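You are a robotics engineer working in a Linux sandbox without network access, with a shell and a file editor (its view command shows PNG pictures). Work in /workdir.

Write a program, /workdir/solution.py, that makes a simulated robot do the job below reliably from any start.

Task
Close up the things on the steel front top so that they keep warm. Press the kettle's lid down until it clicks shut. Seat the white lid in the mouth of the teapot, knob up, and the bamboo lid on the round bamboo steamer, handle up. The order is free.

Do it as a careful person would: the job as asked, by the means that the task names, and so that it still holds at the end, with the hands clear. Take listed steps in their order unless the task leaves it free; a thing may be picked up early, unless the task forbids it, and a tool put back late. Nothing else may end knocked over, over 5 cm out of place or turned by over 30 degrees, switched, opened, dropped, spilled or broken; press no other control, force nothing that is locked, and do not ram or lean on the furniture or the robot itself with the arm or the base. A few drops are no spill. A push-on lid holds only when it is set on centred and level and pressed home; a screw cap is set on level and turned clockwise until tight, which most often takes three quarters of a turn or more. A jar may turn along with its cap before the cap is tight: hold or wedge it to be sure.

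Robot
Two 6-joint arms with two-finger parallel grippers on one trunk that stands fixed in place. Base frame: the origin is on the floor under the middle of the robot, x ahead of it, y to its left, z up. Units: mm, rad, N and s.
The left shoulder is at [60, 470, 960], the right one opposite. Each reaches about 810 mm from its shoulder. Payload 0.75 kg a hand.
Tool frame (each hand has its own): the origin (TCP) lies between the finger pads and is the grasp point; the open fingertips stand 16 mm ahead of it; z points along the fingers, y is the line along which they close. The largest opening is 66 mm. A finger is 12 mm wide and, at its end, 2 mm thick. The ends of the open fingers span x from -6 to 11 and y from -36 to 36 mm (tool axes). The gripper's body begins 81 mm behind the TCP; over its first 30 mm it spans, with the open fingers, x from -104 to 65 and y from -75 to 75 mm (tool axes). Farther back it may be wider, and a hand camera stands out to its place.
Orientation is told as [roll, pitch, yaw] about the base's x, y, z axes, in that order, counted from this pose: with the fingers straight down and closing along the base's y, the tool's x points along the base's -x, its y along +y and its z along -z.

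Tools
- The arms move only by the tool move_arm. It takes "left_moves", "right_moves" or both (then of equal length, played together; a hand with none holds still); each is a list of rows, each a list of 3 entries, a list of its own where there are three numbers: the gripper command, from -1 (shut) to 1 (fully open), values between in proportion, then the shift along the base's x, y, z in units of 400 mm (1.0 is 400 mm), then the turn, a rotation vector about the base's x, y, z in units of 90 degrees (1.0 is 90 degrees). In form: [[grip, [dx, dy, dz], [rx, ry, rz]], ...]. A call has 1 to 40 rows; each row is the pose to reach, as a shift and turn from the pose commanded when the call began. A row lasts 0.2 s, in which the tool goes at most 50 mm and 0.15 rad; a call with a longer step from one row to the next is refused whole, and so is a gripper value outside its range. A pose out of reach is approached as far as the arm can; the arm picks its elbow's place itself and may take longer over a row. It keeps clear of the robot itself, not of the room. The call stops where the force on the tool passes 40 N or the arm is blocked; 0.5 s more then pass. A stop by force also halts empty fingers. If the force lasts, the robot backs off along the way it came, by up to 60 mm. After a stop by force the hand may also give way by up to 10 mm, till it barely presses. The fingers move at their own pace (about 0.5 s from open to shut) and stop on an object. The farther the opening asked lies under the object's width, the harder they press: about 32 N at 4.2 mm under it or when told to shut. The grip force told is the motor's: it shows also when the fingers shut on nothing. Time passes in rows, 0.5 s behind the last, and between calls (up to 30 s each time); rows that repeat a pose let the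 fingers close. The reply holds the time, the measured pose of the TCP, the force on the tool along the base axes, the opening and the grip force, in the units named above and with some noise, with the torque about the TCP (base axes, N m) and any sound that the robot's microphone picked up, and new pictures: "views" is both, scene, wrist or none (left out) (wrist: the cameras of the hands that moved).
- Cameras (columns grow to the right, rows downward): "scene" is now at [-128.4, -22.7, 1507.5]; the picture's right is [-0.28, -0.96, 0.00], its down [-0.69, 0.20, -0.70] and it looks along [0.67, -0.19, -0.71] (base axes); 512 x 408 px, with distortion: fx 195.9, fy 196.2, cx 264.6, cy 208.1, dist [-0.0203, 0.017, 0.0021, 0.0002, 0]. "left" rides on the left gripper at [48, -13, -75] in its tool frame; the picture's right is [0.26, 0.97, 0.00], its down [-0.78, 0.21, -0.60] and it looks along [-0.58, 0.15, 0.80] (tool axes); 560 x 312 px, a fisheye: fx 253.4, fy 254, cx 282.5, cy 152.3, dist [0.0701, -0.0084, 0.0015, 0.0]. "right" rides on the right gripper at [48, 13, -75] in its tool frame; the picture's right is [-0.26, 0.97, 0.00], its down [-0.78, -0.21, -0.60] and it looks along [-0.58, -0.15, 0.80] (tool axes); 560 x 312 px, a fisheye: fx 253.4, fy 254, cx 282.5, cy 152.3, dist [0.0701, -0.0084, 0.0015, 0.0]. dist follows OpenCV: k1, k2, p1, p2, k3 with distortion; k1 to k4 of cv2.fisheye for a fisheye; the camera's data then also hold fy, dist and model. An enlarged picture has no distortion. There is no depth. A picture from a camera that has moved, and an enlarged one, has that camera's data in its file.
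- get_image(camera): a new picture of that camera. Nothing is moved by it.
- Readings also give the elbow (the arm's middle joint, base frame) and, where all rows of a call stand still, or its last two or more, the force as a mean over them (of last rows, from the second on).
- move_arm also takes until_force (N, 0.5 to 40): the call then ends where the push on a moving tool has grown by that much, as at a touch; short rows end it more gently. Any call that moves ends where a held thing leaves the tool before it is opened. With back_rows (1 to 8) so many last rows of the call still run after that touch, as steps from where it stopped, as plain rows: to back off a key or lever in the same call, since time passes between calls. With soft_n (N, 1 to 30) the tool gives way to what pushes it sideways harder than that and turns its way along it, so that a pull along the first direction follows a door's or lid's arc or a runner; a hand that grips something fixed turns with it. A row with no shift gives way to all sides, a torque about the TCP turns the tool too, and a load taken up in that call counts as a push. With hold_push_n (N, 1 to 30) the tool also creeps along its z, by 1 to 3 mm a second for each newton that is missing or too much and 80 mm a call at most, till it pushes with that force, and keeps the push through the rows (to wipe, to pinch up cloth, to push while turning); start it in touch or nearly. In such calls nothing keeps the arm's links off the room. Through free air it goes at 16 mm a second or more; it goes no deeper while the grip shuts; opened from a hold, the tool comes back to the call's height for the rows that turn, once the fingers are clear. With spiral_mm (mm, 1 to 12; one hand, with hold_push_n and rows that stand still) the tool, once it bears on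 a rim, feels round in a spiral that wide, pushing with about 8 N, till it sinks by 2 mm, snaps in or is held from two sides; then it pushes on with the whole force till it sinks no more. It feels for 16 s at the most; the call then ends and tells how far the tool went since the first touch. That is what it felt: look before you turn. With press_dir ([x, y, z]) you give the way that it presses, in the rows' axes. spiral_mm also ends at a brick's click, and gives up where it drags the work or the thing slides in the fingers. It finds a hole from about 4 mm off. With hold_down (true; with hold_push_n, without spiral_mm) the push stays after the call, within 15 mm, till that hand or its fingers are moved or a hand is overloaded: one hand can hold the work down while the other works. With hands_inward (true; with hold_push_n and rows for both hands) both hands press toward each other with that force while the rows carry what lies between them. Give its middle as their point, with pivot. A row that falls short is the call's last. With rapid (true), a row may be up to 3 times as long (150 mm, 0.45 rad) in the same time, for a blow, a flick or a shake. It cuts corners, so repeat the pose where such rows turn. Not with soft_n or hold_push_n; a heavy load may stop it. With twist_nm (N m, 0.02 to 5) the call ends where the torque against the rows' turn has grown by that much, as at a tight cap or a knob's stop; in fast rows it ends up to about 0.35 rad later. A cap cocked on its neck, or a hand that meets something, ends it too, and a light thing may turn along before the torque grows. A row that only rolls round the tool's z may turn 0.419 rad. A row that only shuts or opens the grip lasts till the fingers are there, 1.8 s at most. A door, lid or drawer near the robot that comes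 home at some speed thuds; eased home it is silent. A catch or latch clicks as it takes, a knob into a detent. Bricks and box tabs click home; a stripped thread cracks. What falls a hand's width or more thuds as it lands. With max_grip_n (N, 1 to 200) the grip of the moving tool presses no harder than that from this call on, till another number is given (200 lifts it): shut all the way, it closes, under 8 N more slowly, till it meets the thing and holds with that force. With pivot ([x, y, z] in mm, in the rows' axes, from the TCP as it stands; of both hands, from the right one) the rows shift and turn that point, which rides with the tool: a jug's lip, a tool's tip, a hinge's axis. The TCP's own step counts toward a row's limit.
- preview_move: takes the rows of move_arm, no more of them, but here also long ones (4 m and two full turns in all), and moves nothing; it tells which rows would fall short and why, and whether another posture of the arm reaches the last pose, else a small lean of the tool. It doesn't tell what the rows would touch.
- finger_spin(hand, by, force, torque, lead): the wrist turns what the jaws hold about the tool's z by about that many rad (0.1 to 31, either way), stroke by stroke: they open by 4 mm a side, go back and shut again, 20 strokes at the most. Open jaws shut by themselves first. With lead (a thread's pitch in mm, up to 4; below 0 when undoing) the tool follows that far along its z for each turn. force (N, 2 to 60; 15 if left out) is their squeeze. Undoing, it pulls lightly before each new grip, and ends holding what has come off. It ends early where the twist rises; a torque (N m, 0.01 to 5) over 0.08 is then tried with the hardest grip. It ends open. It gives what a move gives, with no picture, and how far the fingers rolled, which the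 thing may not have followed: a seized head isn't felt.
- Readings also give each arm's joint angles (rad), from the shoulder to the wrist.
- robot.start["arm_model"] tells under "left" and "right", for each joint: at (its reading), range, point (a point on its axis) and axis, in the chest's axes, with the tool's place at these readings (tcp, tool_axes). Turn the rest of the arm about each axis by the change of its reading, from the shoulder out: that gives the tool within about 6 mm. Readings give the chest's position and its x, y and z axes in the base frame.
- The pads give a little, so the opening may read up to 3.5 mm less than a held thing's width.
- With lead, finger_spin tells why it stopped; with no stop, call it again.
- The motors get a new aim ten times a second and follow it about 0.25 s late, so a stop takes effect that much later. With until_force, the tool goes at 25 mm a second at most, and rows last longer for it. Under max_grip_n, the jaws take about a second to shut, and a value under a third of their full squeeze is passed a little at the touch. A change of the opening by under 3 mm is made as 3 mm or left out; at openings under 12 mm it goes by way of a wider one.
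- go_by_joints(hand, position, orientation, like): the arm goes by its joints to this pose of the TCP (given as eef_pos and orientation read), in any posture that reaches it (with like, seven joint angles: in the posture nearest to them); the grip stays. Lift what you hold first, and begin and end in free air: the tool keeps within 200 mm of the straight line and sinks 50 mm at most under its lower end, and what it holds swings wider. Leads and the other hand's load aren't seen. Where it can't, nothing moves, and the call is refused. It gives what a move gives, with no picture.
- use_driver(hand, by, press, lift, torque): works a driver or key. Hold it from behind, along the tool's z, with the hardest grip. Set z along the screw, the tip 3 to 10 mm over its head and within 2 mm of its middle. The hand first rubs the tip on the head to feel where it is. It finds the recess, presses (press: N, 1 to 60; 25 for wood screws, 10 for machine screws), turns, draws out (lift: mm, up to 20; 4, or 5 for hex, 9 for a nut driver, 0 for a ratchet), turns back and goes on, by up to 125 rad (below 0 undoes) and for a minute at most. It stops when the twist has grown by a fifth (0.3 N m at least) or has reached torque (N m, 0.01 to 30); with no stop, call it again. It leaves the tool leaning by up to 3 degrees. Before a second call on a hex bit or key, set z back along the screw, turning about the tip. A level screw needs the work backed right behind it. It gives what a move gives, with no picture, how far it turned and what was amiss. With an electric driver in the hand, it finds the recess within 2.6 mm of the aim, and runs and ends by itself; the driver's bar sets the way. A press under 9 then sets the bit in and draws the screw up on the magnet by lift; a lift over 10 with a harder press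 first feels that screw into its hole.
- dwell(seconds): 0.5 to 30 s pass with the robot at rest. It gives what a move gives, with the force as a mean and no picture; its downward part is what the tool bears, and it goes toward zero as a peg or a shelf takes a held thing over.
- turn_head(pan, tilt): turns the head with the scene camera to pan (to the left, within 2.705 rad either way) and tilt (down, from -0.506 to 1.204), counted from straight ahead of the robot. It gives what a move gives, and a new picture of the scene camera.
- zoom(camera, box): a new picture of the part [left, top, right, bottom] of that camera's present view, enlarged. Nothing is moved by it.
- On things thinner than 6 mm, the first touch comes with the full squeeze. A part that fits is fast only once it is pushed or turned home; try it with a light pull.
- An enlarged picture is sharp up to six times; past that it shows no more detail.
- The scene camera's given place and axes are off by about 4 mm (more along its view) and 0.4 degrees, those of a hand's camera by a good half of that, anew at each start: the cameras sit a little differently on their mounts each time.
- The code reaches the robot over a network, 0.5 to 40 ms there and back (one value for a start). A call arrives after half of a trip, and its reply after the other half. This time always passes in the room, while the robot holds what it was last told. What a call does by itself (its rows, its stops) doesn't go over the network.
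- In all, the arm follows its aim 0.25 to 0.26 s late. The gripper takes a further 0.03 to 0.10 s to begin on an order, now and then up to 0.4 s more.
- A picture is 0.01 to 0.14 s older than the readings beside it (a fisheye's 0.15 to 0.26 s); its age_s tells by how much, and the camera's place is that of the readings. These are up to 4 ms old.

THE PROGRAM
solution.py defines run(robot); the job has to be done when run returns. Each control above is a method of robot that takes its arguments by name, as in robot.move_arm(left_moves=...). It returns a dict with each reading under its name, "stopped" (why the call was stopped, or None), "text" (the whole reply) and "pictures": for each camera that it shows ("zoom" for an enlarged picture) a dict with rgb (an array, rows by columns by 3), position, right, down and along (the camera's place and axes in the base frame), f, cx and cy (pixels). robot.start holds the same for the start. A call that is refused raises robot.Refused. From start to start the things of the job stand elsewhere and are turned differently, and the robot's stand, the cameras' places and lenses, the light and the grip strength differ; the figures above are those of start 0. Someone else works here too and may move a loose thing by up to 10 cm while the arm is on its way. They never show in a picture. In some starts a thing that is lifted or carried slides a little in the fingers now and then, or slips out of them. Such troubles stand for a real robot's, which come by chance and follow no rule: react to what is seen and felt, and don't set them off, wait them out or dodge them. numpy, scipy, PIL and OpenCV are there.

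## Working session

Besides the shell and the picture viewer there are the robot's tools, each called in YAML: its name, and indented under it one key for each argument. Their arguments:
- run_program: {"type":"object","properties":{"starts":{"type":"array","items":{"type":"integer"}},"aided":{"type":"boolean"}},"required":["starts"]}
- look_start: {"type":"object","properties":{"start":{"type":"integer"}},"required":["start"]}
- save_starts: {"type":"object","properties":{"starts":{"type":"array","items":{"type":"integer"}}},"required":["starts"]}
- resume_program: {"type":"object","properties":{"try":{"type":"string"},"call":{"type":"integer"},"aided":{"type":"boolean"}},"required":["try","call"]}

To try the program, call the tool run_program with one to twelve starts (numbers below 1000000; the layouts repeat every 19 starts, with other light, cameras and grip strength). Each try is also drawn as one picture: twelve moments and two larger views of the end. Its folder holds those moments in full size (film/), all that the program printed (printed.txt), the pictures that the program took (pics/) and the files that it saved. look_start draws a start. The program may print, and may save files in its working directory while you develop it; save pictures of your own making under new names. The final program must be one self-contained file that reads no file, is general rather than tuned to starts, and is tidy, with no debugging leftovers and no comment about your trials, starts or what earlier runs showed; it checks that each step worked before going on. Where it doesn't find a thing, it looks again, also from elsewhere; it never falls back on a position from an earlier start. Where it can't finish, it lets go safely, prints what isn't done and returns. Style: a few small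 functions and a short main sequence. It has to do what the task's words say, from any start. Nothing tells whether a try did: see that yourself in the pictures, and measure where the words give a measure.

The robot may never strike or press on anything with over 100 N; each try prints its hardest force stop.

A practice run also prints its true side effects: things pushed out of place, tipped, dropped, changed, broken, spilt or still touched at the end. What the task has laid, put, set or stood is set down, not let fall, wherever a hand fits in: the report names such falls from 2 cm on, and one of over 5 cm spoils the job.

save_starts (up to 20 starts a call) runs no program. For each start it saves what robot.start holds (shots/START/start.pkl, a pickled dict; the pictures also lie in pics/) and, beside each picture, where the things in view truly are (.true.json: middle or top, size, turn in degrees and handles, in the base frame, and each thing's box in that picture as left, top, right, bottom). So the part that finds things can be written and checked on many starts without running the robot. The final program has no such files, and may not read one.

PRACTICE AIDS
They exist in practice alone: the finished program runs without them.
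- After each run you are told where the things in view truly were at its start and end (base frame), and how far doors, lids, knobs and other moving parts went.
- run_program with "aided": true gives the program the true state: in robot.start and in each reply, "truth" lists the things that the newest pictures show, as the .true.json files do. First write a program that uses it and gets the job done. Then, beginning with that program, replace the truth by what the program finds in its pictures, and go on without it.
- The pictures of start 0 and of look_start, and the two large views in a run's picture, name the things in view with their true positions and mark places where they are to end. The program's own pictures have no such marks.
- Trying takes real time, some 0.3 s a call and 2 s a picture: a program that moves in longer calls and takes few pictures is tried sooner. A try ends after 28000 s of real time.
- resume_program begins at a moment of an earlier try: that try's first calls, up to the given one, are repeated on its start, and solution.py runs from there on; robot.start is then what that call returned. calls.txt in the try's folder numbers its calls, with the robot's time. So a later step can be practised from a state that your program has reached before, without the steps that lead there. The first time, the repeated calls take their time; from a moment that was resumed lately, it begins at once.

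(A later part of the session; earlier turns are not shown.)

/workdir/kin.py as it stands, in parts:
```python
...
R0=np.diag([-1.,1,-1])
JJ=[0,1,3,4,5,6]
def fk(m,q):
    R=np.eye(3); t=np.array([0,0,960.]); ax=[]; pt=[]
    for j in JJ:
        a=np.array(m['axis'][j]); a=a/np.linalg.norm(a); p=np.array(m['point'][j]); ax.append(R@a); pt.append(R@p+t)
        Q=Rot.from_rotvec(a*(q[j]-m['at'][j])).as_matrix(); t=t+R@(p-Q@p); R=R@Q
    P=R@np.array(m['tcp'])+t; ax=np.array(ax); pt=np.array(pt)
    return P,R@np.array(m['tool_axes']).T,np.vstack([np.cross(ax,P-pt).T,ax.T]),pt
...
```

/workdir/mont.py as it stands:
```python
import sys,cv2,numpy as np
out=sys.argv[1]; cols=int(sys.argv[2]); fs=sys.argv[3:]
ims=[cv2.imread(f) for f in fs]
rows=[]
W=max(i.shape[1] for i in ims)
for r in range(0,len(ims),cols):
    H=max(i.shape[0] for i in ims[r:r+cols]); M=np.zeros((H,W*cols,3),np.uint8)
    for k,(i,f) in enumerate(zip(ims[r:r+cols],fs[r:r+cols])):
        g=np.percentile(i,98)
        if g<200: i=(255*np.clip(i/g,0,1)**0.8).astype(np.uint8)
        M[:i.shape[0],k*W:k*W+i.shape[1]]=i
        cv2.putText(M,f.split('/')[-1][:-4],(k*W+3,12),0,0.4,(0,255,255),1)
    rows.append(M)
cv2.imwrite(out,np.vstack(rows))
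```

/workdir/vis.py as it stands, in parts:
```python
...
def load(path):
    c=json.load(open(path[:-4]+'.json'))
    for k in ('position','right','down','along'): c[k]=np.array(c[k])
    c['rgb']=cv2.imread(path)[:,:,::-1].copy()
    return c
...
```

```bash
cd /workdir/runs/007_start3; cut -c1-190 moves.txt | sed -n 1,60p; ls c*.png | tr '\n' ' '
```

```text
1 move_arm left n22 g1.00 d[ 130. -609.2 -185.1] w[ 1.2 -41. 0.4] -> [364.8, 67.5, 990.1] [ 1.5 -39.7 -0.7] F[-5.8, 13.9, -3.0] w65.9/0.0
2 move_arm left n4 g1.00 d[ 2.2 -2.5 -103.1] w[-1.1 -0.3 -0.3] -> [368.0, 60.6, 894.9] [ -0.6 -40.4 0.8] F[1.7, -3.0, 5.6] w65.9/0.0
3 move_arm left n1 g1.00 d[-1. 4.4 -7.9] w[ 0.5 0.4 -0.4] -> [365.2, 65.0, 885.1] [ -0.2 -40.1 0. ] F[0.5, -3.3, 5.2] w65.9/0.1
4 get_image {'camera': 'left'} kettle lid:[561.0, 257.0, 1056.0]/81.8 teapot lid:[437.0, 65.0, 820.0]/0 teapot:[590.0, 94.0, 859.0]/0 steamer lid:[541.0, -428.0, 826.0]/0 bamboo steamer:[509
   # look [438.8  69.2 792.5] tilt 0.6 [ 0.4 -0.4] match 0.79
   #   -> [439.4  68.5 793. ] tilt 0.0 [ 0. -0.] match 0.79 lean [-0.4 -0.4  0. ]
5 move_arm left n2 g0.36 d[ 49.2 3.5 -28.1] w[0.6 0.5 0.1] -> [411.6, 72.7, 852.5] [ 1.4 -39.2 -0.7] F[-7.7, 13.1, 3.5] w45.1/0.0
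6 move_arm left n1 g0.36 d[ 2.8 -4.2 4.5] w[-0.6 -0.4 -0.2] -> [416.3, 68.1, 855.6] [ 1. -39.6 -0.9] F[-9.6, 13.8, 2.6] w45.1/0.0
7 move_arm left n1 g0.36 d[-1.9 0.4 1.4] w[-0.3 -0. 0.3] -> [417.1, 66.7, 856.1] [ 0.3 -39.9 -0.2] F[1.5, -4.8, 2.8] w45.1/0.0
8 move_arm left n1 g0.36 d[-4.7 3.2 1.6] w[ 0.2 0.3 -0. ] -> [412.6, 72.0, 849.4] [ 1.1 -39.3 -0.5] F[5.4, -8.5, -2.3] w45.1/0.1
9 move_arm left n1 g0.36 d[ 1.8 -3.5 7.6] w[-0.4 -0.3 -0.2] -> [411.1, 71.8, 849.4] [ 1.8 -38.7 -1.4] F[-1.3, 4.6, -5.0] w45.1/0.0
10 move_arm left n1 g0.36 d[ 3.3 -3.3 7.6] w[-1. -0.9 0.2] -> [413.6, 68.7, 853.2] [ 1.1 -39.4 -0.8] F[1.2, -2.9, -6.5] w45.1/0.1
11 move_arm left n1 g0.36 d[ 0.8 -0.2 3.8] w[-0.4 -0.2 0.1] -> [414.0, 68.5, 855.1] [ 0.8 -39.6 -0.5] F[0.0, 1.6, -9.3] w45.1/0.2
12 get_image {'camera': 'left'} kettle lid:[561.0, 257.0, 1056.0]/81.8 teapot lid:[437.0, 65.0, 820.0]/0 teapot:[590.0, 94.0, 859.0]/0 steamer lid:[541.0, -428.0, 826.0]/0 bamboo steamer:[50
   # look [440.8  66.7 797.3] tilt 0.3 [-0.1  0.3] match 0.91
   #   -> [440.6  67.  797.2] tilt 0.0 [-0.  0.] match 0.91 lean [-0.2 -0.2 -0. ]
13 move_arm left n4 g0.36 d[26.6 -1.5 -5.9] w[-0.4 -0.2 0. ] -> [442.1, 64.1, 869.6] [ -1.9 -41. 1.3] F[-9.8, 13.3, 2.6] w45.1/0.0
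14 move_arm left n3 g0.36 d[ -1.5 2.9 -20.4] w[ 1.6 1.3 -0.1] -> [441.6, 66.1, 851.4] [ -0.3 -39.9 0.3] F[-6.8, 8.0, 4.0] w45.1/0.0
15 move_arm left n1 g0.36 d[-1. 0.9 -2.2] w[ 0.4 0.1 -0.1] -> [441.6, 65.0, 851.3] [ -0.6 -40. 0.3] F[-0.2, -1.8, 6.3] w45.1/0.2
16 move_arm left n1 g0.36 d[-1.7 3.5 -3.6] w[0.6 0.2 0.1] -> [439.9, 67.8, 847.7] [ 0.2 -39.6 -0.3] F[2.5, -2.8, 5.1] w45.1/0.0
17 move_arm left n3 g0.36 d[ 0.7 -0.8 -8.5] w[ 0. -0.2 0.2] -> [439.8, 68.9, 838.0] [ 0.8 -39.5 -0.5] F[-3.6, 4.3, 4.5] w45.1/0.1
18 move_arm left n1 g0.36 d[ 0.8 -1.9 1.2] w[-0.4 -0.3 0. ] -> [440.6, 68.5, 838.1] [ 0.3 -39.8 0. ] F[-3.9, 6.1, 4.7] w45.1/0.0
19 move_arm left n1 g0.36 d[ 0.1 -2.6 2. ] w[-0. -0. -0.2] -> [440.1, 65.8, 838.8] [ 0.1 -39.8 0.1] F[-7.8, 14.2, 2.4] w45.1/0.1
20 move_arm left n1 g0.36 d[1.3 3. 1.1] w[ 0.1 0.1 -0.2] -> [440.6, 66.2, 838.7] [ 0.2 -39.7 0.2] F[3.1, -6.2, 1.3] w45.1/0.1
21 get_image {'camera': 'left'} kettle lid:[561.0, 257.0, 1056.0]/81.8 teapot lid:[437.0, 65.0, 820.0]/0 teapot:[590.0, 94.0, 859.0]/0 steamer lid:[541.0, -428.0, 826.0]/0 bamboo steamer:[50
   # look [441.3  67.9 796.9] tilt 0.1 [0.1 0.1] match 0.85
   #   -> [441.3  68.  796.9] tilt 0.0 [0. 0.] match 0.85 lean [-0.1 -0.3 -0. ]
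22 move_arm left n1 g-1.00 d[0. 0. 0.] w[0. 0. 0.] -> [441.9, 67.0, 839.1] [ 0.5 -39.9 -0.5] F[-0.2, 1.1, 1.7] w18.1/21.1
   # grip 18.1 21.1
23 get_image {'camera': 'left'} kettle lid:[561.0, 257.0, 1056.0]/81.8 teapot lid:[437.0, 62.0, 820.0]/0 teapot:[590.0, 94.0, 859.0]/0 steamer lid:[541.0, -428.0, 826.0]/0 bamboo steamer:[50
   # held [441.1  64.9 796.8] tilt 0.1 [0.  0.1] match 0.74 [ -0.8  -2.1 -42.3]
24 move_arm left n8 g-1.00 d[ 0. 0. 60.] w[0. 0. 0.] -> [439.5, 70.5, 875.3] [ 2.9 -38.3 -2.1] F[-0.4, 0.6, -9.9] w18.1/20.7
25 get_image {'camera': 'left'} kettle lid:[561.0, 257.0, 1056.0]/81.8 teapot lid:[434.0, 67.0, 857.0]/2 teapot:[590.0, 94.0, 859.0]/0 steamer lid:[541.0, -428.0, 826.0]/0 bamboo steamer:[50
   # lifted [437.5  69.4 833.1] tilt 1.9 [ 1.3 -1.3] match 0.75 [ -2.   -1.1 -42.2]
26 move_arm left n9 g-1.00 d[-59.5 -10.5 104.7] w[0. 0. 0.] -> [383.1, 55.5, 981.7] [ 3. -38.7 -2. ] F[0.9, -0.4, -10.4] w18.1/21.4
27 move_arm left n1 g-1.00 d[-3.1 4.5 -1.7] w[-0. 0.5 -0.1] -> [381.4, 57.5, 986.3] [ 2.7 -38.7 -1.8] F[8.5, -19.7, -0.9] w18.1/21.4
28 move_arm left n1 g-1.00 d[ -2.4 4.4 -11. ] w[ 0.2 0.4 -0.1] -> [378.4, 61.6, 977.4] [ 2.9 -38.2 -2. ] F[7.6, -16.2, -2.1] w18.1/20.7
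29 move_arm left n1 g-1.00 d[ 1.6 -1.6 2.6] w[-0. -0.1 -0.1] -> [377.9, 61.9, 978.1] [ 3.1 -38. -2.2] F[-1.9, 3.4, -9.3] w17.8/20.7
30 move_arm left n1 g-1.00 d[ 3.7 -3.3 3.3] w[-0.1 -0.3 0.1] -> [381.6, 59.6, 984.3] [ 2.2 -38.5 -1.6] F[-2.9, 6.9, -7.0] w17.6/21.4
31 move_arm left n1 g-1.00 d[ -4. 1. -10.7] w[0.6 0.2 0. ] -> [380.0, 60.8, 979.0] [ 2.2 -38.6 -1.5] F[4.5, -11.3, 0.8] w17.6/21.4
32 move_arm right n12 g1.00 d[ 79.1 220.3 -58.4] w[ 21. -36.6 57.6] -> [379.6, -252.9, 1100.5] [ -0.2 -40.1 59.9] F[1.0, -1.0, 6.3] w65.9/0.1
33 move_arm right n8 g1.00 d[ 0.4 162.9 -165.5] w[ 9.7 -2.4 30.2] -> [377.5, -89.7, 930.1] [ 1.1 -49.6 89.1] F[-10.0, -7.0, 1.1] w65.9/0.0
34 move_arm right n1 g1.00 d[ 2.5 -0.3 4.9] w[ 0.4 -0.7 0.1] -> [378.4, -87.5, 931.0] [ 0.8 -50. 89.6] F[-9.7, -5.3, -1.8] w65.9/0.0
35 move_arm right n1 g1.00 d[ 2.8 -4.4 7. ] w[-0. -0.5 -0.2] -> [381.7, -91.3, 931.3] [ 0.5 -49.4 89.9] F[-5.1, -2.2, -6.1] w65.9/0.1
36 get_image {'camera': 'right'} kettle lid:[561.0, 257.0, 1056.0]/81.8 teapot lid:[374.0, 59.0, 961.0]/4 teapot:[590.0, 94.0, 859.0]/0 steamer lid:[541.0, -428.0, 826.0]/0 bamboo steamer:[5
37 zoom {'camera': 'right', 'box': [247, 109, 383, 245]} kettle lid:[561.0, 257.0, 1056.0]/81.8 teapot lid:[374.0, 59.0, 961.0]/4 teapot:[590.0, 94.0, 859.0]/0 steamer lid:[541.0, -428.0, 82
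38 move_arm right n2 g1.00 d[-1.7 1.3 48.7] w[-4.4 -0.3 -0.2] -> [382.3, -91.5, 974.1] [ 0.6 -45.2 89.2] F[-0.4, -0.4, -8.1] w65.9/0.2
39 move_arm right n1 g1.00 d[-2.3 1.5 5.9] w[-0.2 -0.4 0.4] -> [380.1, -89.6, 980.1] [ 0.5 -44.5 89.8] F[0.1, 0.3, -8.4] w65.9/0.1
40 get_image {'camera': 'right'} kettle lid:[561.0, 257.0, 1056.0]/81.8 teapot lid:[374.0, 59.0, 961.0]/4 teapot:[590.0, 94.0, 859.0]/0 steamer lid:[541.0, -428.0, 826.0]/0 bamboo steamer:[5
41 zoom {'camera': 'right', 'box': [238, 72, 374, 208]} kettle lid:[561.0, 257.0, 1056.0]/81.8 teapot lid:[374.0, 59.0, 961.0]/4 teapot:[590.0, 94.0, 859.0]/0 steamer lid:[541.0, -428.0, 826
42 move_arm right n15 g1.00 d[ -0.1 -210.4 69.9] w[-21.7 21.1 -88.2] -> [378.7, -297.1, 1061.9] [ -2.8 -17.5 2.7] F[-1.9, -0.3, -7.1] w65.9/0.0
43 move_arm right n6 g1.00 d[ 94.4 -114. -51.9] w[ 2.4 -2.8 -15.8] -> [469.3, -411.5, 1018.0] [ 0.1 -20.5 -14.5] F[-12.0, -1.4, -3.1] w65.9/0.1
44 move_arm right n4 g1.00 d[ 3.8 0.4 -113. ] w[0. 0.5 0.5] -> [477.9, -411.4, 909.8] [ 0.6 -20.5 -14.4] F[2.4, 0.9, 6.1] w65.9/0.1
45 move_arm right n1 g1.00 d[-4.8 0.3 -4.8] w[-0.4 0.6 0.2] -> [474.4, -413.7, 903.6] [ -0.1 -20.1 -14.3] F[1.8, -0.3, 6.1] w65.9/0.1
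46 move_arm right n1 g1.00 d[-1.3 2.6 1.4] w[0.1 0.1 0.3] -> [472.5, -411.8, 901.7] [ -0.1 -19.8 -14.2] F[6.0, 1.4, 4.0] w65.9/0.1
47 get_image {'camera': 'right'} kettle lid:[561.0, 257.0, 1056.0]/81.8 teapot lid:[373.0, 59.0, 961.0]/4 teapot:[590.0, 94.0, 859.0]/0 steamer lid:[541.0, -428.0, 826.0]/0 bamboo steamer:[5
   # look [ 535.8 -430.3  801.8] tilt 0.6 [0.6 0.1] match 0.72
   #   -> [ 536.9 -430.2  802.5] tilt 0.0 [0. 0.] match 0.72 lean [ 0.1 -0.6  0. ]
48 move_arm right n2 g0.09 d[ 40.1 -12.4 -17.2] w[-0. 0.4 0.2] -> [505.6, -423.0, 883.3] [ -0.5 -19.1 -13.4] F[-12.0, -1.1, 1.8] w35.9/0.0
49 move_arm right n1 g0.09 d[ 7. -1.2 1.2] w[ 0.2 -0.4 -0.4] -> [515.3, -424.1, 884.1] [ -0.1 -19.5 -13.7] F[-13.6, -1.7, -0.8] w35.9/0.0
c004.png c012.png c021.png c023.png c025.png c036.png c037.png c040.png c041.png c047.png c054.png c068.png c070.png c072.png c084.png c089.png c090.png 
```

```bash
cd /workdir/runs/007_start3; python3 ../../mont.py ../../m.png 3 c037.png c041.png c090.png c021.png c025.png c084.png c047.png c068.png c072.png
```

```text
(no output)
```

View /workdir/m.png

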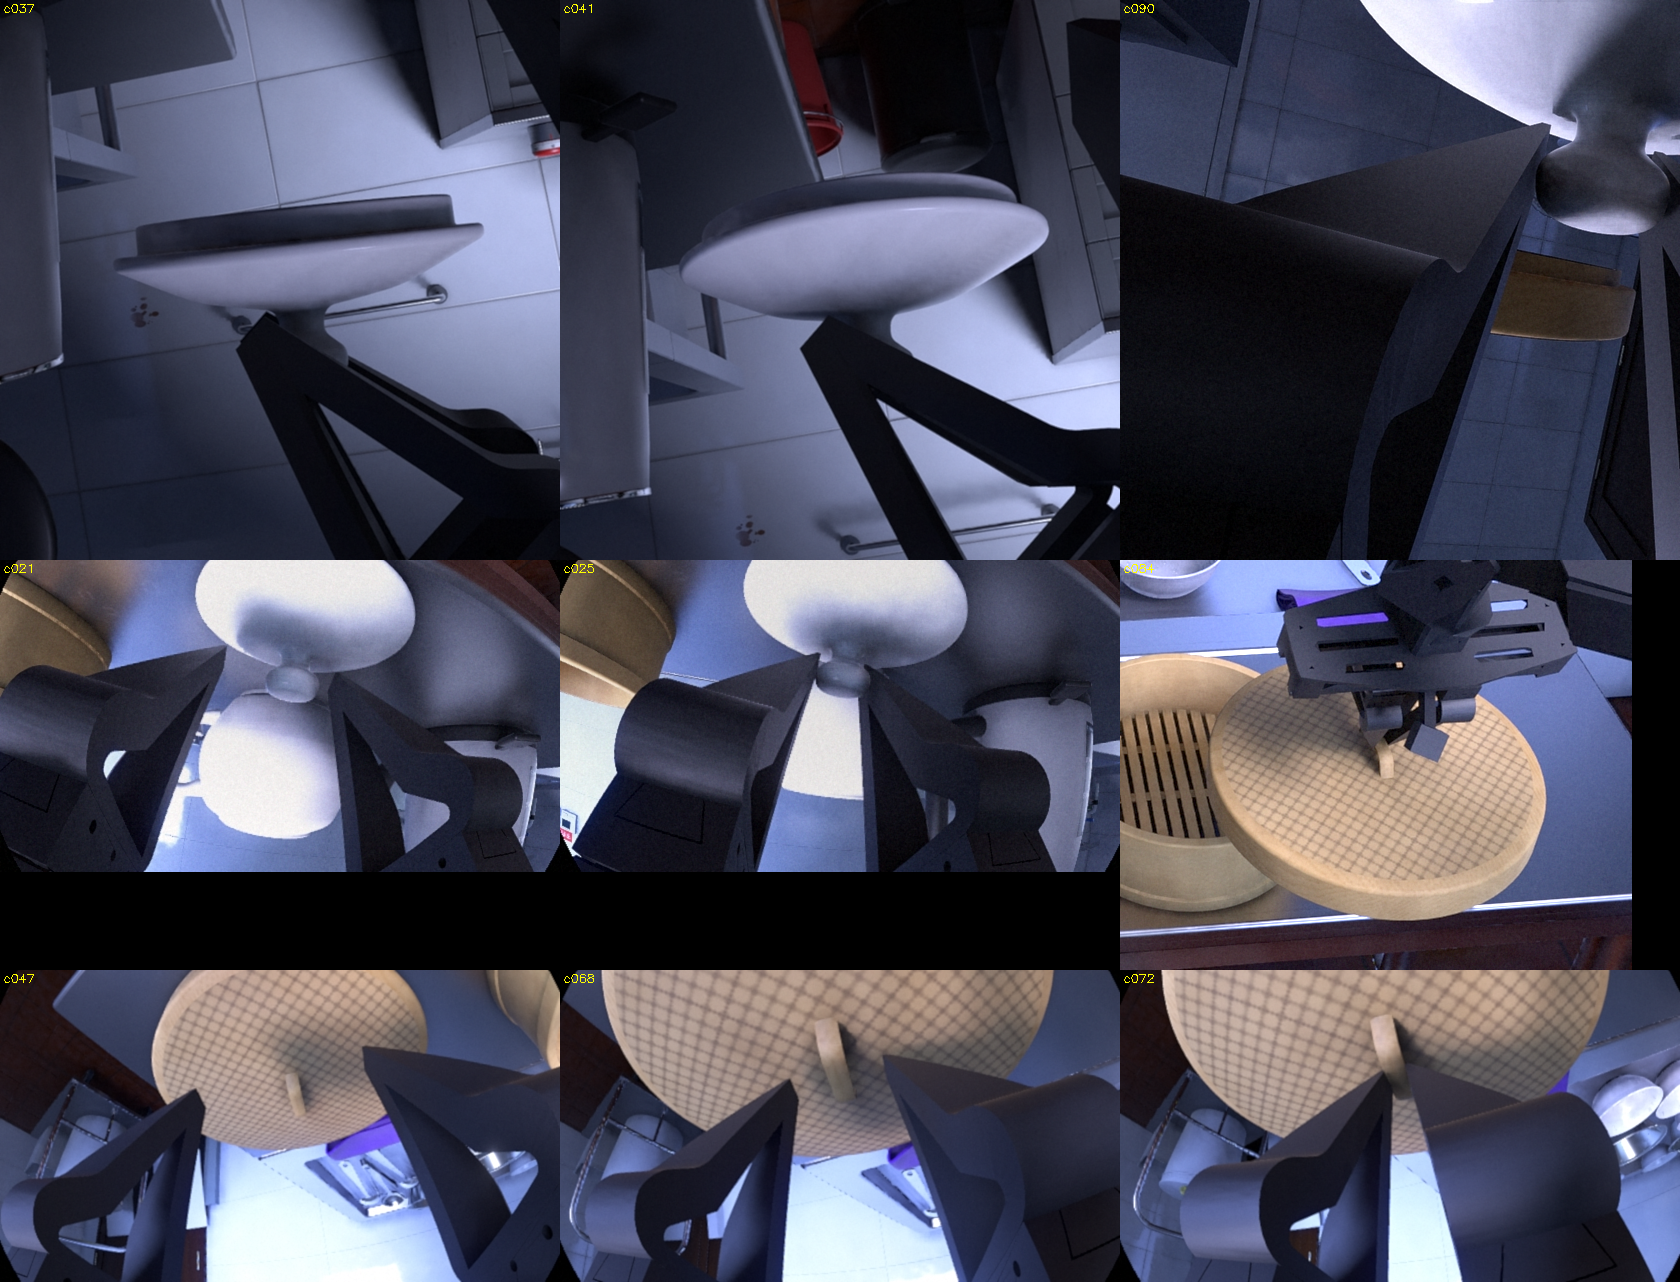

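```bash
cd /workdir; cat > kin2.py <<'E'
from kin import *
import sys
def ik(m,q,p,R):
    q=q.copy()
    for i in range(8):
        P,Rf,J,_=fk(m,q); q[JJ]+=np.linalg.solve(J,np.r_[p-P,Rot.from_matrix(R@Rf.T).as_rotvec()])
    return q
def seq(run,start,h):
    st=pickle.load(open(f'shots/{start%19}/start.pkl','rb')); m=st['arm_model'][h]
    log=pickle.load(open(f'runs/{run}/log.pkl','rb'))
    p=np.array(st[h+'_eef_pos']); R=R0.copy(); qp=None; out=[]
    for n,name,k,r in log:
        if name!='move_arm' or h+'_moves' not in k: continue
        row=k[h+'_moves'][-1]; p=p+np.array(row[1])*400; R=Rot.from_rotvec(np.array(row[2])*np.pi/2).as_matrix()@R
        q=np.array(r[h+'_joint angles']); q=ik(m,q,np.array(r[h+'_eef_pos']),Rot.from_euler('xyz',r[h+'_orientation']).as_matrix()@R0)
        qc=ik(m,q,p,R)
        if qp is not None: out.append((n,(qc-qcp)[JJ]*1000,(q-qp)[JJ]*1000,(qc-q)[JJ]*1000,r[h+'_contact_force']))
        qp=q;qcp=qc
    return out
if __name__=='__main__':
  for run,h in (('007_start3','left'),('007_start3','right')):
    print(run,h)
    for n,dc,dq,e,F in seq(run,3,h): print(f'{n:3d} ',' | '.join(f'{a:5.0f}{b:5.0f}{c:4.0f}' for a,b,c in zip(dc,dq,e)))
E
python3 kin2.py
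```

```text
007_start3 left
  2     -4   -0   2 |   138  137  10 |   153  130  14 |  -139 -131 -34 |  -222 -210  -8 |   259  248  34
  3     -4   -0  -2 |     2    1  11 |    24   34   4 |    -8  -15 -27 |   -18  -26  -1 |     7   19  22
  5   -101 -101  -3 |   108  107  12 |   -89  -71 -14 |   -12  -10 -29 |   -69  -68  -1 |   -63  -60  19
  6     -1   -4   0 |     1    8   5 |   -16  -23  -6 |    -0    1 -30 |    -1   -1  -2 |    -5  -15  29
  7      3    1   2 |    -7    1  -3 |     8   -2   3 |    -1   -8 -22 |    -0   -4   2 |    10   16  24
  8      5    2   5 |   -16   -1 -17 |    20   24  -2 |     5   -1 -16 |     3   -4   9 |    -0   10  13
  9      0    1   4 |    -6   -0 -24 |   -16   -5 -13 |     8   17 -25 |     7    7   9 |   -16  -26  23
 10     -1    1   3 |    -6    1 -30 |   -12  -11 -13 |    -9   -9 -25 |     1    2   8 |    10    9  24
 11     -1   -0   2 |    -7   -4 -34 |     0    1 -14 |     0   -2 -23 |    -1   -1   8 |     1    4  21
 13    -48  -45  -0 |    50   13   4 |   -67  -68 -13 |     8    3 -19 |   -27  -19   1 |   -45  -43  19
 14     -2   -3   1 |    36   35   5 |     0   -4  -9 |     4    5 -20 |    -5   -6   2 |    -4   -3  18
 15      1    1   1 |     2    0   7 |     3    1  -7 |    -1   -4 -18 |     1   -5   9 |    -1    4  13
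 16      0   -1   2 |     0    0   7 |    12   10  -5 |    -3    2 -23 |     1   -1  11 |     3   -5  21
 17      1    0   3 |    21   20   8 |    -4    0  -9 |   -17  -12 -28 |    -6   -3   9 |    25   18  28
 18      1   -0   4 |     1    0   8 |    -4    1 -14 |    -5   -9 -24 |    -3   -4  10 |     7   14  22
 19      2    4   2 |     1    3   6 |   -10   -9 -15 |     7    3 -20 |     4    4  10 |   -10   -1  12
 20     -6   -1  -3 |    -8    1  -3 |    10   -3  -3 |    -1    4 -25 |    -6    2   1 |    -6   -3   9
 22     -0   -3  -0 |    -0   -2  -1 |     0    4  -7 |     0   -8 -17 |    -0   -5   7 |     0   -5  14
 24      0   -2   2 |  -102  -64 -39 |   -44  -36 -14 |   101  106 -23 |    95   92  10 |  -149 -150  15
 26    122  123   1 |  -179 -179 -39 |   -73  -73 -14 |    95   91 -18 |   263  264   8 |  -105  -95   5
 27     -1    1  -0 |   -17  -14 -42 |    29    6   9 |     6    4 -17 |    -9    5  -5 |     3   -3  11
 28     -1    0  -1 |    -7   -7 -42 |    45   38  16 |    -5   -1 -20 |   -28  -21 -12 |    20   15  16
 29     -2   -0  -2 |     4   -1 -36 |   -15   -2   3 |     3    5 -23 |     6    4  -9 |   -10   -8  14
 30     -3   -4  -1 |    11    0 -24 |   -27  -18  -6 |     0   -1 -21 |     8    0  -1 |    -9   -4   9
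 31      7    3   3 |     5   -1 -18 |    27   20   1 |    -9   -9 -21 |   -11  -12  -0 |    22   19  12
 85   -382 -377  -2 |   -88 -103  -3 |   282  284  -2 |  1445 1405  20 |  -454 -433 -22 | -2515-2483 -19
 86      8    3   3 |    13   14  -3 |     5   -2   6 |    -4   -0  16 |   -40  -25 -37 |    -9   -7 -21
 87     59   56   6 |   104  103  -3 |   -10  -10   7 |   629  559  85 |  -150 -165 -23 |  -546 -488 -79
 88      2    1   7 |    -4    3  -9 |     4   -1  12 |    25   36  74 |     5    1 -18 |   -16  -26 -69
007_start3 right
 33    220  226  -1 |   569  572   2 |   -22   -9 -15 |   658  660   4 |  -229 -240   6 |  -939 -935 -11
 34     -4    1  -6 |    -6    5  -9 |    -6   -8 -13 |    -1    7  -5 |     2    3   5 |    -5   -9  -6
 35    -11   -9  -7 |   -17   -1 -25 |    -1   -6  -8 |   -18  -24   2 |     7    6   6 |    13   13  -6
 38     28   21   0 |   -76  -70 -30 |  -112  -97 -23 |  -258 -240 -17 |    76   68  14 |   309  292  11
 39      8    9  -1 |   -10   -6 -34 |    -9  -19 -13 |   -18  -33  -2 |     7   18   4 |    18   35  -7
 42    -44  -34 -10 |  -348 -371 -11 |    14   16 -15 | -1056-1060   1 |   445  447   1 |  2010 2007  -4
 43   -392 -390 -12 |   153  131  11 |    13   12 -14 |    38   30  10 |  -245 -229 -14 |   -79  -70 -13
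 44     -4  -10  -6 |   148  149  10 |   213  198   2 |   -49  -41   2 |  -347 -346 -15 |    73   68  -8
 45      6    0  -0 |     1    5   5 |    16   15   2 |   -10  -15   6 |    -2   -7 -10 |     9   12 -11
 46      6    5   1 |    -5    1  -1 |     1    4  -1 |     5    2   9 |     5    0  -6 |    -3    3 -17
 48    -54  -48  -5 |   137  123  13 |  -135 -111 -26 |    28   24  13 |    -6   -9  -2 |   -76  -75 -19
 49     -6   -8  -3 |    14   21   6 |   -25  -34 -17 |     3    8   8 |     4    2  -1 |    -1  -11  -9
 50      2   -1   0 |    -7    0  -1 |     9   -0  -7 |    -5   -1   4 |     1    0  -1 |    10    2  -0
 51      4    3   2 |   -13   -0 -15 |    18   14  -3 |    -6   -8   6 |    -1   -2   0 |    11   18  -8
 52      2    1   3 |   -11   -0 -26 |   -23  -11 -16 |     8    8   7 |    26   23   3 |   -14  -12 -10
 53     -1    1   1 |    -3    1 -30 |   -12   -9 -19 |    -0    3   3 |    -6   -2  -1 |    -3   -6  -6
 55    -22  -18  -3 |    83   49   4 |   -86  -89 -15 |     5    9  -0 |   -10   -5  -7 |   -21  -25  -2
 56     -4   -2  -4 |    32   32   5 |     2   -0 -14 |    -5  -11   6 |    -3  -10   1 |     4    7  -5
 57     -1   -2  -3 |     1   -0   6 |     1   -1 -11 |     7    9   4 |     7    6   2 |    -3   -1  -7
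 58      1   -0  -2 |    18   20   4 |    13    4  -2 |    -9   -2  -3 |   -26  -17  -6 |     6    3  -3
 59      1    1  -2 |    -2   -1   3 |     9   16  -9 |    -7  -22  12 |    -9  -15  -0 |     4   20 -18
 60      4   -0   2 |    -1    1   1 |   -12   -4 -17 |    15   16  11 |    12    8   3 |   -13  -18 -14
 61      2    2   2 |    -0    0   0 |   -16  -17 -17 |     2   10   3 |     9   13   0 |    -0  -10  -4
 62     -6    0  -5 |    -4    0  -4 |    30   20  -6 |   -11  -14   6 |   -30  -25  -5 |    10   13  -7
 63     -1   -1  -5 |    -3   -0  -7 |    -6    1 -13 |     4    6   3 |    10    0   5 |    -1   -5  -3
 64     -2   -2  -5 |    -4   -0 -11 |   -13   -3 -23 |    -0   -6   8 |    17   11  11 |     0    5  -8
 65      5    1  -1 |     0    0 -11 |   -22  -33 -13 |     5   -0  13 |    15   31  -6 |    -1    2 -11
 66      6    2   3 |    -2   -0 -12 |    62   52  -2 |    -7    4   2 |   -66  -65  -7 |    14    6  -2
 67     -9    0  -6 |    -9    0 -21 |   -52  -31 -23 |    11    0  12 |    65   46  13 |   -29  -10 -21
 69      0   -3  -3 |    -0   -1 -21 |    -0   -5 -17 |    -0    7   5 |     0    7   5 |     0   -9 -12
 71      0   -1  -3 |   -83  -67 -37 |   -91  -93 -15 |    29   27   6 |   172  176   1 |   -42  -40 -13
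 73      0   -0  -2 |   -60  -62 -36 |  -187 -188 -13 |    23   24   5 |   244  247  -1 |   -43  -45 -11
 74    583  578   3 |  -309 -317 -28 |   359  344   1 |  -121 -113  -3 |    -3   -0  -4 |   378  369  -3
 75     -3    2  -2 |     7   -1 -20 |    26   20   7 |    15    3  10 |   -19   -8 -16 |    -1    5  -9
 76     -5    0  -7 |     9    0 -12 |     5   11   2 |    13   14   9 |   -12  -15 -13 |    -6   -5 -10
 77    -11  -14  -4 |    12    0   0 |    -6    3  -7 |    -0    4   5 |    -1  -12  -2 |    -6  -11  -5
 78     18   20  -6 |    10    7   3 |    -5    1 -14 |    -8  -10   7 |    13    6   5 |    21   30 -14
 79    -27  -26  -7 |     2    3   2 |   -21  -13 -21 |    10   11   6 |    16   15   6 |   -39  -43 -10
 80     15    9  -1 |    -1    2  -1 |     3   -7 -10 |    -6   -2   3 |    -7    3  -3 |    23   19  -7
 81      6    6  -1 |    -3    0  -4 |    11    1  -1 |    -4   -4   3 |    -9   -5  -8 |     4    1  -5
 82     -0   -0  -1 |    -6    0 -11 |    19   19  -1 |    -0   -0   3 |   -10  -10  -7 |     4    3  -5
 83     -1    0  -2 |    -2   -0 -12 |   -31  -20 -13 |     3   -0   6 |    27   25  -5 |    -7   -4  -7
```

```bash
cd /workdir && ls && cat core_v.py
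```

```text
all.png
base.py
core_m.py
core_v.py
dev.py
e1.py
e2.py
e3.py
e4.py
kin.py
kin2.py
m.png
m0.py
m1.py
m2.png
m2.py
mont.py
pics
runs
shapes.py
shots
solution.py
start0
tab.py
vis.py
import cv2
import numpy as np
from scipy.spatial.transform import Rotation

TOP = 800.0                       # height of the steel top
UP = np.array([0.0, 0.0, 1.0])


def spin(vector):
    return Rotation.from_rotvec(vector).as_matrix()


def unit(vectors):
    return vectors / (np.linalg.norm(vectors, axis=-1, keepdims=True) + 1e-12)


def swing(a, b):
    """The shortest rotation that takes direction a to direction b."""
    axis = np.cross(a, b)
    return spin(unit(axis) * np.arctan2(np.linalg.norm(axis), a @ b))


class Shape:
    """A round body given by its (radius, height) profile, with thin parts as wires."""

    def __init__(self, profile, creases=(), wires=()):
        self.profile, self.creases = np.array(profile, float), creases
        self.wires = [np.array(wire, float) for wire in wires]
        self.radius, self.height = self.profile.max(axis=0)
        section = np.vstack([self.profile, [-5, self.profile[-1, 1]], [-5, self.profile[0, 1]]])
        solid = cv2.fillPoly(np.zeros((1000, 500), np.uint8), [np.int32((section + 10) * 4 + .5)], 1)
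        self.solid = cv2.erode(solid, np.ones((5, 5), np.uint8))

    def hides(self, points, eye):
        """Which points the body hides from the eye (all in the body's frame)."""
        rays = points[:, None] + unit(eye - points)[:, None] * np.arange(2, 220, 2.0)[:, None]
        rows = np.clip((rays[..., 2] + 10) * 4 + .5, 0, 999).astype(int)
        cols = np.clip((np.hypot(rays[..., 0], rays[..., 1]) + 10) * 4 + .5, 0, 499).astype(int)
        return self.solid[rows, cols].any(axis=1)

    def rings(self, eye, gap):
        """Points and tangents of the round body's outline and creases."""
        steps = np.diff(self.profile, axis=0)
        normals = unit(steps[:, ::-1] * [1, -1])
        away, bearing = np.hypot(*eye[:2]), np.arctan2(eye[1], eye[0])
        rows = []
        for i, ((r, z), (nr, nz)) in enumerate(zip(self.profile, normals)):
            if i and r:
                angles = np.arange(-np.pi, np.pi, gap / r)
                sight = np.stack([away * np.cos(angles) - r, np.full_like(angles, eye[2] - z)])
                before, after = normals[i - 1:i + 1] @ sight
                seen = (before * after < 0) | ((i in self.creases) & (before > 0))
                rows += [(r, z, a, 0, 0, 1) for a in angles[seen]]
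            if nr > 0 and abs(cosine := (r - nz * (eye[2] - z) / nr) / away) < 1:
                count = int(np.linalg.norm(steps[i]) / gap + .7)
                rows += [(*(self.profile[i] + steps[i] * (k + .5) / count), side * np.arccos(cosine), *steps[i], 0)
                         for k in range(count) for side in (1, -1)]
        r, z, angles, dr, dz, around = np.array(rows).T
        c, s = np.cos(angles + bearing), np.sin(angles + bearing)
        return np.stack([r * c, r * s, z], 1), np.stack([dr * c - around * s, dr * s + around * c, dz], 1)

    def strands(self, gap):
        """Points and tangents of the wires."""
        rows = [np.r_[a + (b - a) * (k + .5) / count, b - a] for wire in self.wires for a, b in zip(wire, wire[1:])
                for count in [int(np.linalg.norm(b - a) / gap + 1)] for k in range(count)]
        return np.hsplit(np.reshape(rows, (-1, 6)), 2)


class Thing:
    """A shape with the middle of its foot at place, turned by axes."""

    def __init__(self, shape, place, axes=np.eye(3), match=0.0):
        self.shape, self.place, self.axes, self.match = shape, np.array(place, float), axes, match

    @property
    def tilt(self):
        return np.degrees(np.arccos(min(self.axes[2, 2], 1)))

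    def local(self, points):
        return (points - self.place) @ self.axes

    def outline(self, eye, gap, body=True, wires=False, behind=()):
        """The visible outline as points and tangents in the base frame."""
        parts = [self.shape.rings(self.local(eye), gap)] * body + [self.shape.strands(gap)] * wires
        points, tangents = (np.vstack(part) @ self.axes.T for part in zip(*parts))
        points += self.place
        for other in (self, *behind):
            seen = ~other.shape.hides(other.local(points), other.local(eye))
            points, tangents = points[seen], tangents[seen]
        return points, unit(tangents)


class View:
    """A picture with its camera's pose."""

    def __init__(self, picture):
        self.picture, self.cache = picture, {}
        self.eye = np.array(picture['position'], float)
        self.axes = np.array([picture['right'], picture['down'], picture['along']], float).T
        self.size = np.array(picture['rgb'].shape[1::-1])

    def turn(self, rotation, centre):
        self.eye, self.axes = centre + rotation @ (self.eye - centre), rotation @ self.axes

    def project(self, points):
        p = self.picture
        x, y, z = np.moveaxis((points - self.eye) @ self.axes, -1, 0)
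        r = np.hypot(x, y) + 1e-9
        bent = np.arctan2(r, z) if p.get('model') == 'fisheye' else r / np.maximum(z, 1e-3)
        k1, k2, k3, _, *_ = p.get('dist', np.zeros(4))
        bent = bent * (1 + k1 * bent ** 2 + k2 * bent ** 4 + k3 * bent ** 6 * (p.get('model') == 'fisheye')) / r
        return np.stack([p['cx'] + p['f'] * x * bent, p['cy'] + p.get('fy', p['f']) * y * bent], -1)

    def scale(self, place):
        """Pixels per millimetre at a place."""
        return self.picture['f'] / np.linalg.norm(place - self.eye)

    def trace(self, points, tangents):
        """Pixels and unit normals of an outline, and which of them lie in the picture."""
        pixels = self.project(points)
        normals = unit(self.project(points + .1 * tangents) - pixels)[..., ::-1] * [-1, 1]
        return pixels, normals, np.all((pixels > 2) & (pixels < self.size - 3), axis=-1)

    def slopes(self, pixels, normals, blur):
        """The colour slope across and along an outline, in units of the picture's grain."""
        if blur not in self.cache:
            image = cv2.GaussianBlur(np.sqrt(self.picture['rgb'] + np.float32(10)), (0, 0), blur)
            gx, gy = cv2.Sobel(image, -1, 1, 0), cv2.Sobel(image, -1, 0, 1)
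            grain = np.median(np.sqrt((gx ** 2 + gy ** 2).sum(-1))) + .1 / blur
            self.cache[blur] = gx / grain, gy / grain
        gx, gy = (cv2.remap(g, np.float32(pixels), None, cv2.INTER_LINEAR) for g in self.cache[blur])
        nx, ny = np.float32(normals[..., :1]), np.float32(normals[..., 1:])
        return np.linalg.norm(gx * nx + gy * ny, axis=-1), np.linalg.norm(gx * ny - gy * nx, axis=-1)

    def support(self, points, tangents, blur):
        """How well edges bear out each of several outlines, from 0 to 1."""
        pixels, normals, inside = self.trace(points, tangents)
        across, along = self.slopes(pixels, normals, blur)
        votes = np.tanh(np.maximum(across - 2 * along, 0) / 3) * inside
        return votes.sum(-1) / np.maximum(inside.sum(-1), .6 * inside.shape[-1])

    def edges(self, pixels, normals, reach):
        """Offset and weight of the likeliest edge near each outline pixel."""
        offsets = np.arange(-reach, reach + .1, .5)
        probes = pixels[:, None] + normals[:, None] * offsets[:, None]
        across, along = self.slopes(probes, normals[:, None], 1.2 if reach < 5 else 2.0)
        left, mid, right = across[:, :-2], across[:, 1:-1], across[:, 2:]
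        strength = np.maximum(mid - 2 * along[:, 1:-1], 0) * ((mid > left) & (mid >= right))
        best = np.arange(len(pixels)), np.argmax(np.sqrt(strength) * np.exp(-(offsets[1:-1] / reach) ** 2), axis=1)
        shift = np.clip((left - right)[best] / np.minimum((left - 2 * mid + right)[best], -1e-6), -1, 1) / 4
        return offsets[1:-1][best[1]] + shift, np.tanh(strength[best] / 2.5)


def fit(view, guess, slack, reach=8, **parts):
    """Pull a thing's outline onto the picture's edges; slack is the spread of x, y, z (mm) and tilt (degrees)."""
    prior = 4 / np.r_[slack[:3], np.radians([slack[3], slack[3]])] ** 2
    state, thing = np.zeros(5), guess
    gap = max(3 / view.scale(guess.place), 1)
    for span in [reach] * 2 + [s for s in (6, 5, 4, 3, 2.5, 2, 2) if s <= reach]:
        points, tangents = thing.outline(view.eye, gap, **parts)
        pixels, normals, inside = view.trace(points, tangents)
        if inside.sum() < 20:
            return Thing(guess.shape, guess.place, guess.axes)
        points, pixels, normals = points[inside], pixels[inside], normals[inside]
        offsets, weights = view.edges(pixels, normals, span)
        pull = np.stack([((view.project(points + .01 * e) - pixels) * normals).sum(1) * 100 for e in np.eye(3)], 1)
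        jacobian = np.hstack([pull, np.cross(points - thing.place, pull)[:, :2]])
        step = np.zeros(5)
        for _ in range(5):
            weighted = jacobian.T * weights / (1 + ((offsets - jacobian @ step) * 4 / span) ** 2)
            step = np.linalg.solve(weighted @ jacobian + np.diag(prior), weighted @ offsets - prior * state)
        state = state + step
        match = (weights * (abs(offsets - jacobian @ step) < 1.2)).sum() / max(len(points), .6 * len(inside))
        thing = Thing(guess.shape, guess.place + state[:3], spin([*state[3:], 0]) @ guess.axes, match)
    return thing


def sweep(view, guess, shifts, blur, **parts):
    """The support for a thing's outline at each shift from the guess."""
    points, tangents = guess.outline(view.eye, max(guess.shape.radius / 15, 2), **parts)
    return view.support(points + shifts[:, None], tangents, blur)


def grid(half, step):
    line = np.arange(-half, half + step / 2, step)
    return np.array([(x, y, 0) for x in line for y in line])


def peaks(places, scores, apart, count):
    chosen = []
    for i in np.argsort(-scores)[:3000]:
        if len(chosen) < count and all(np.linalg.norm(places[i] - other) > apart for other in chosen):
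            chosen.append(places[i])
    return chosen


def seek(view, guess, half, slack, tries=3, **parts):
    """Fit a thing that lies within half (mm) of the guess."""
    step = half / 14
    shifts = grid(half, step)
    blur = 2.0 if step * view.scale(guess.place) < 3.5 else 3.5
    starts = peaks(shifts, sweep(view, guess, shifts, blur, **parts), 2.5 * step, tries)
    return max((fit(view, Thing(guess.shape, guess.place + s, guess.axes), slack, **parts) for s in starts),
               key=lambda thing: thing.match)
```

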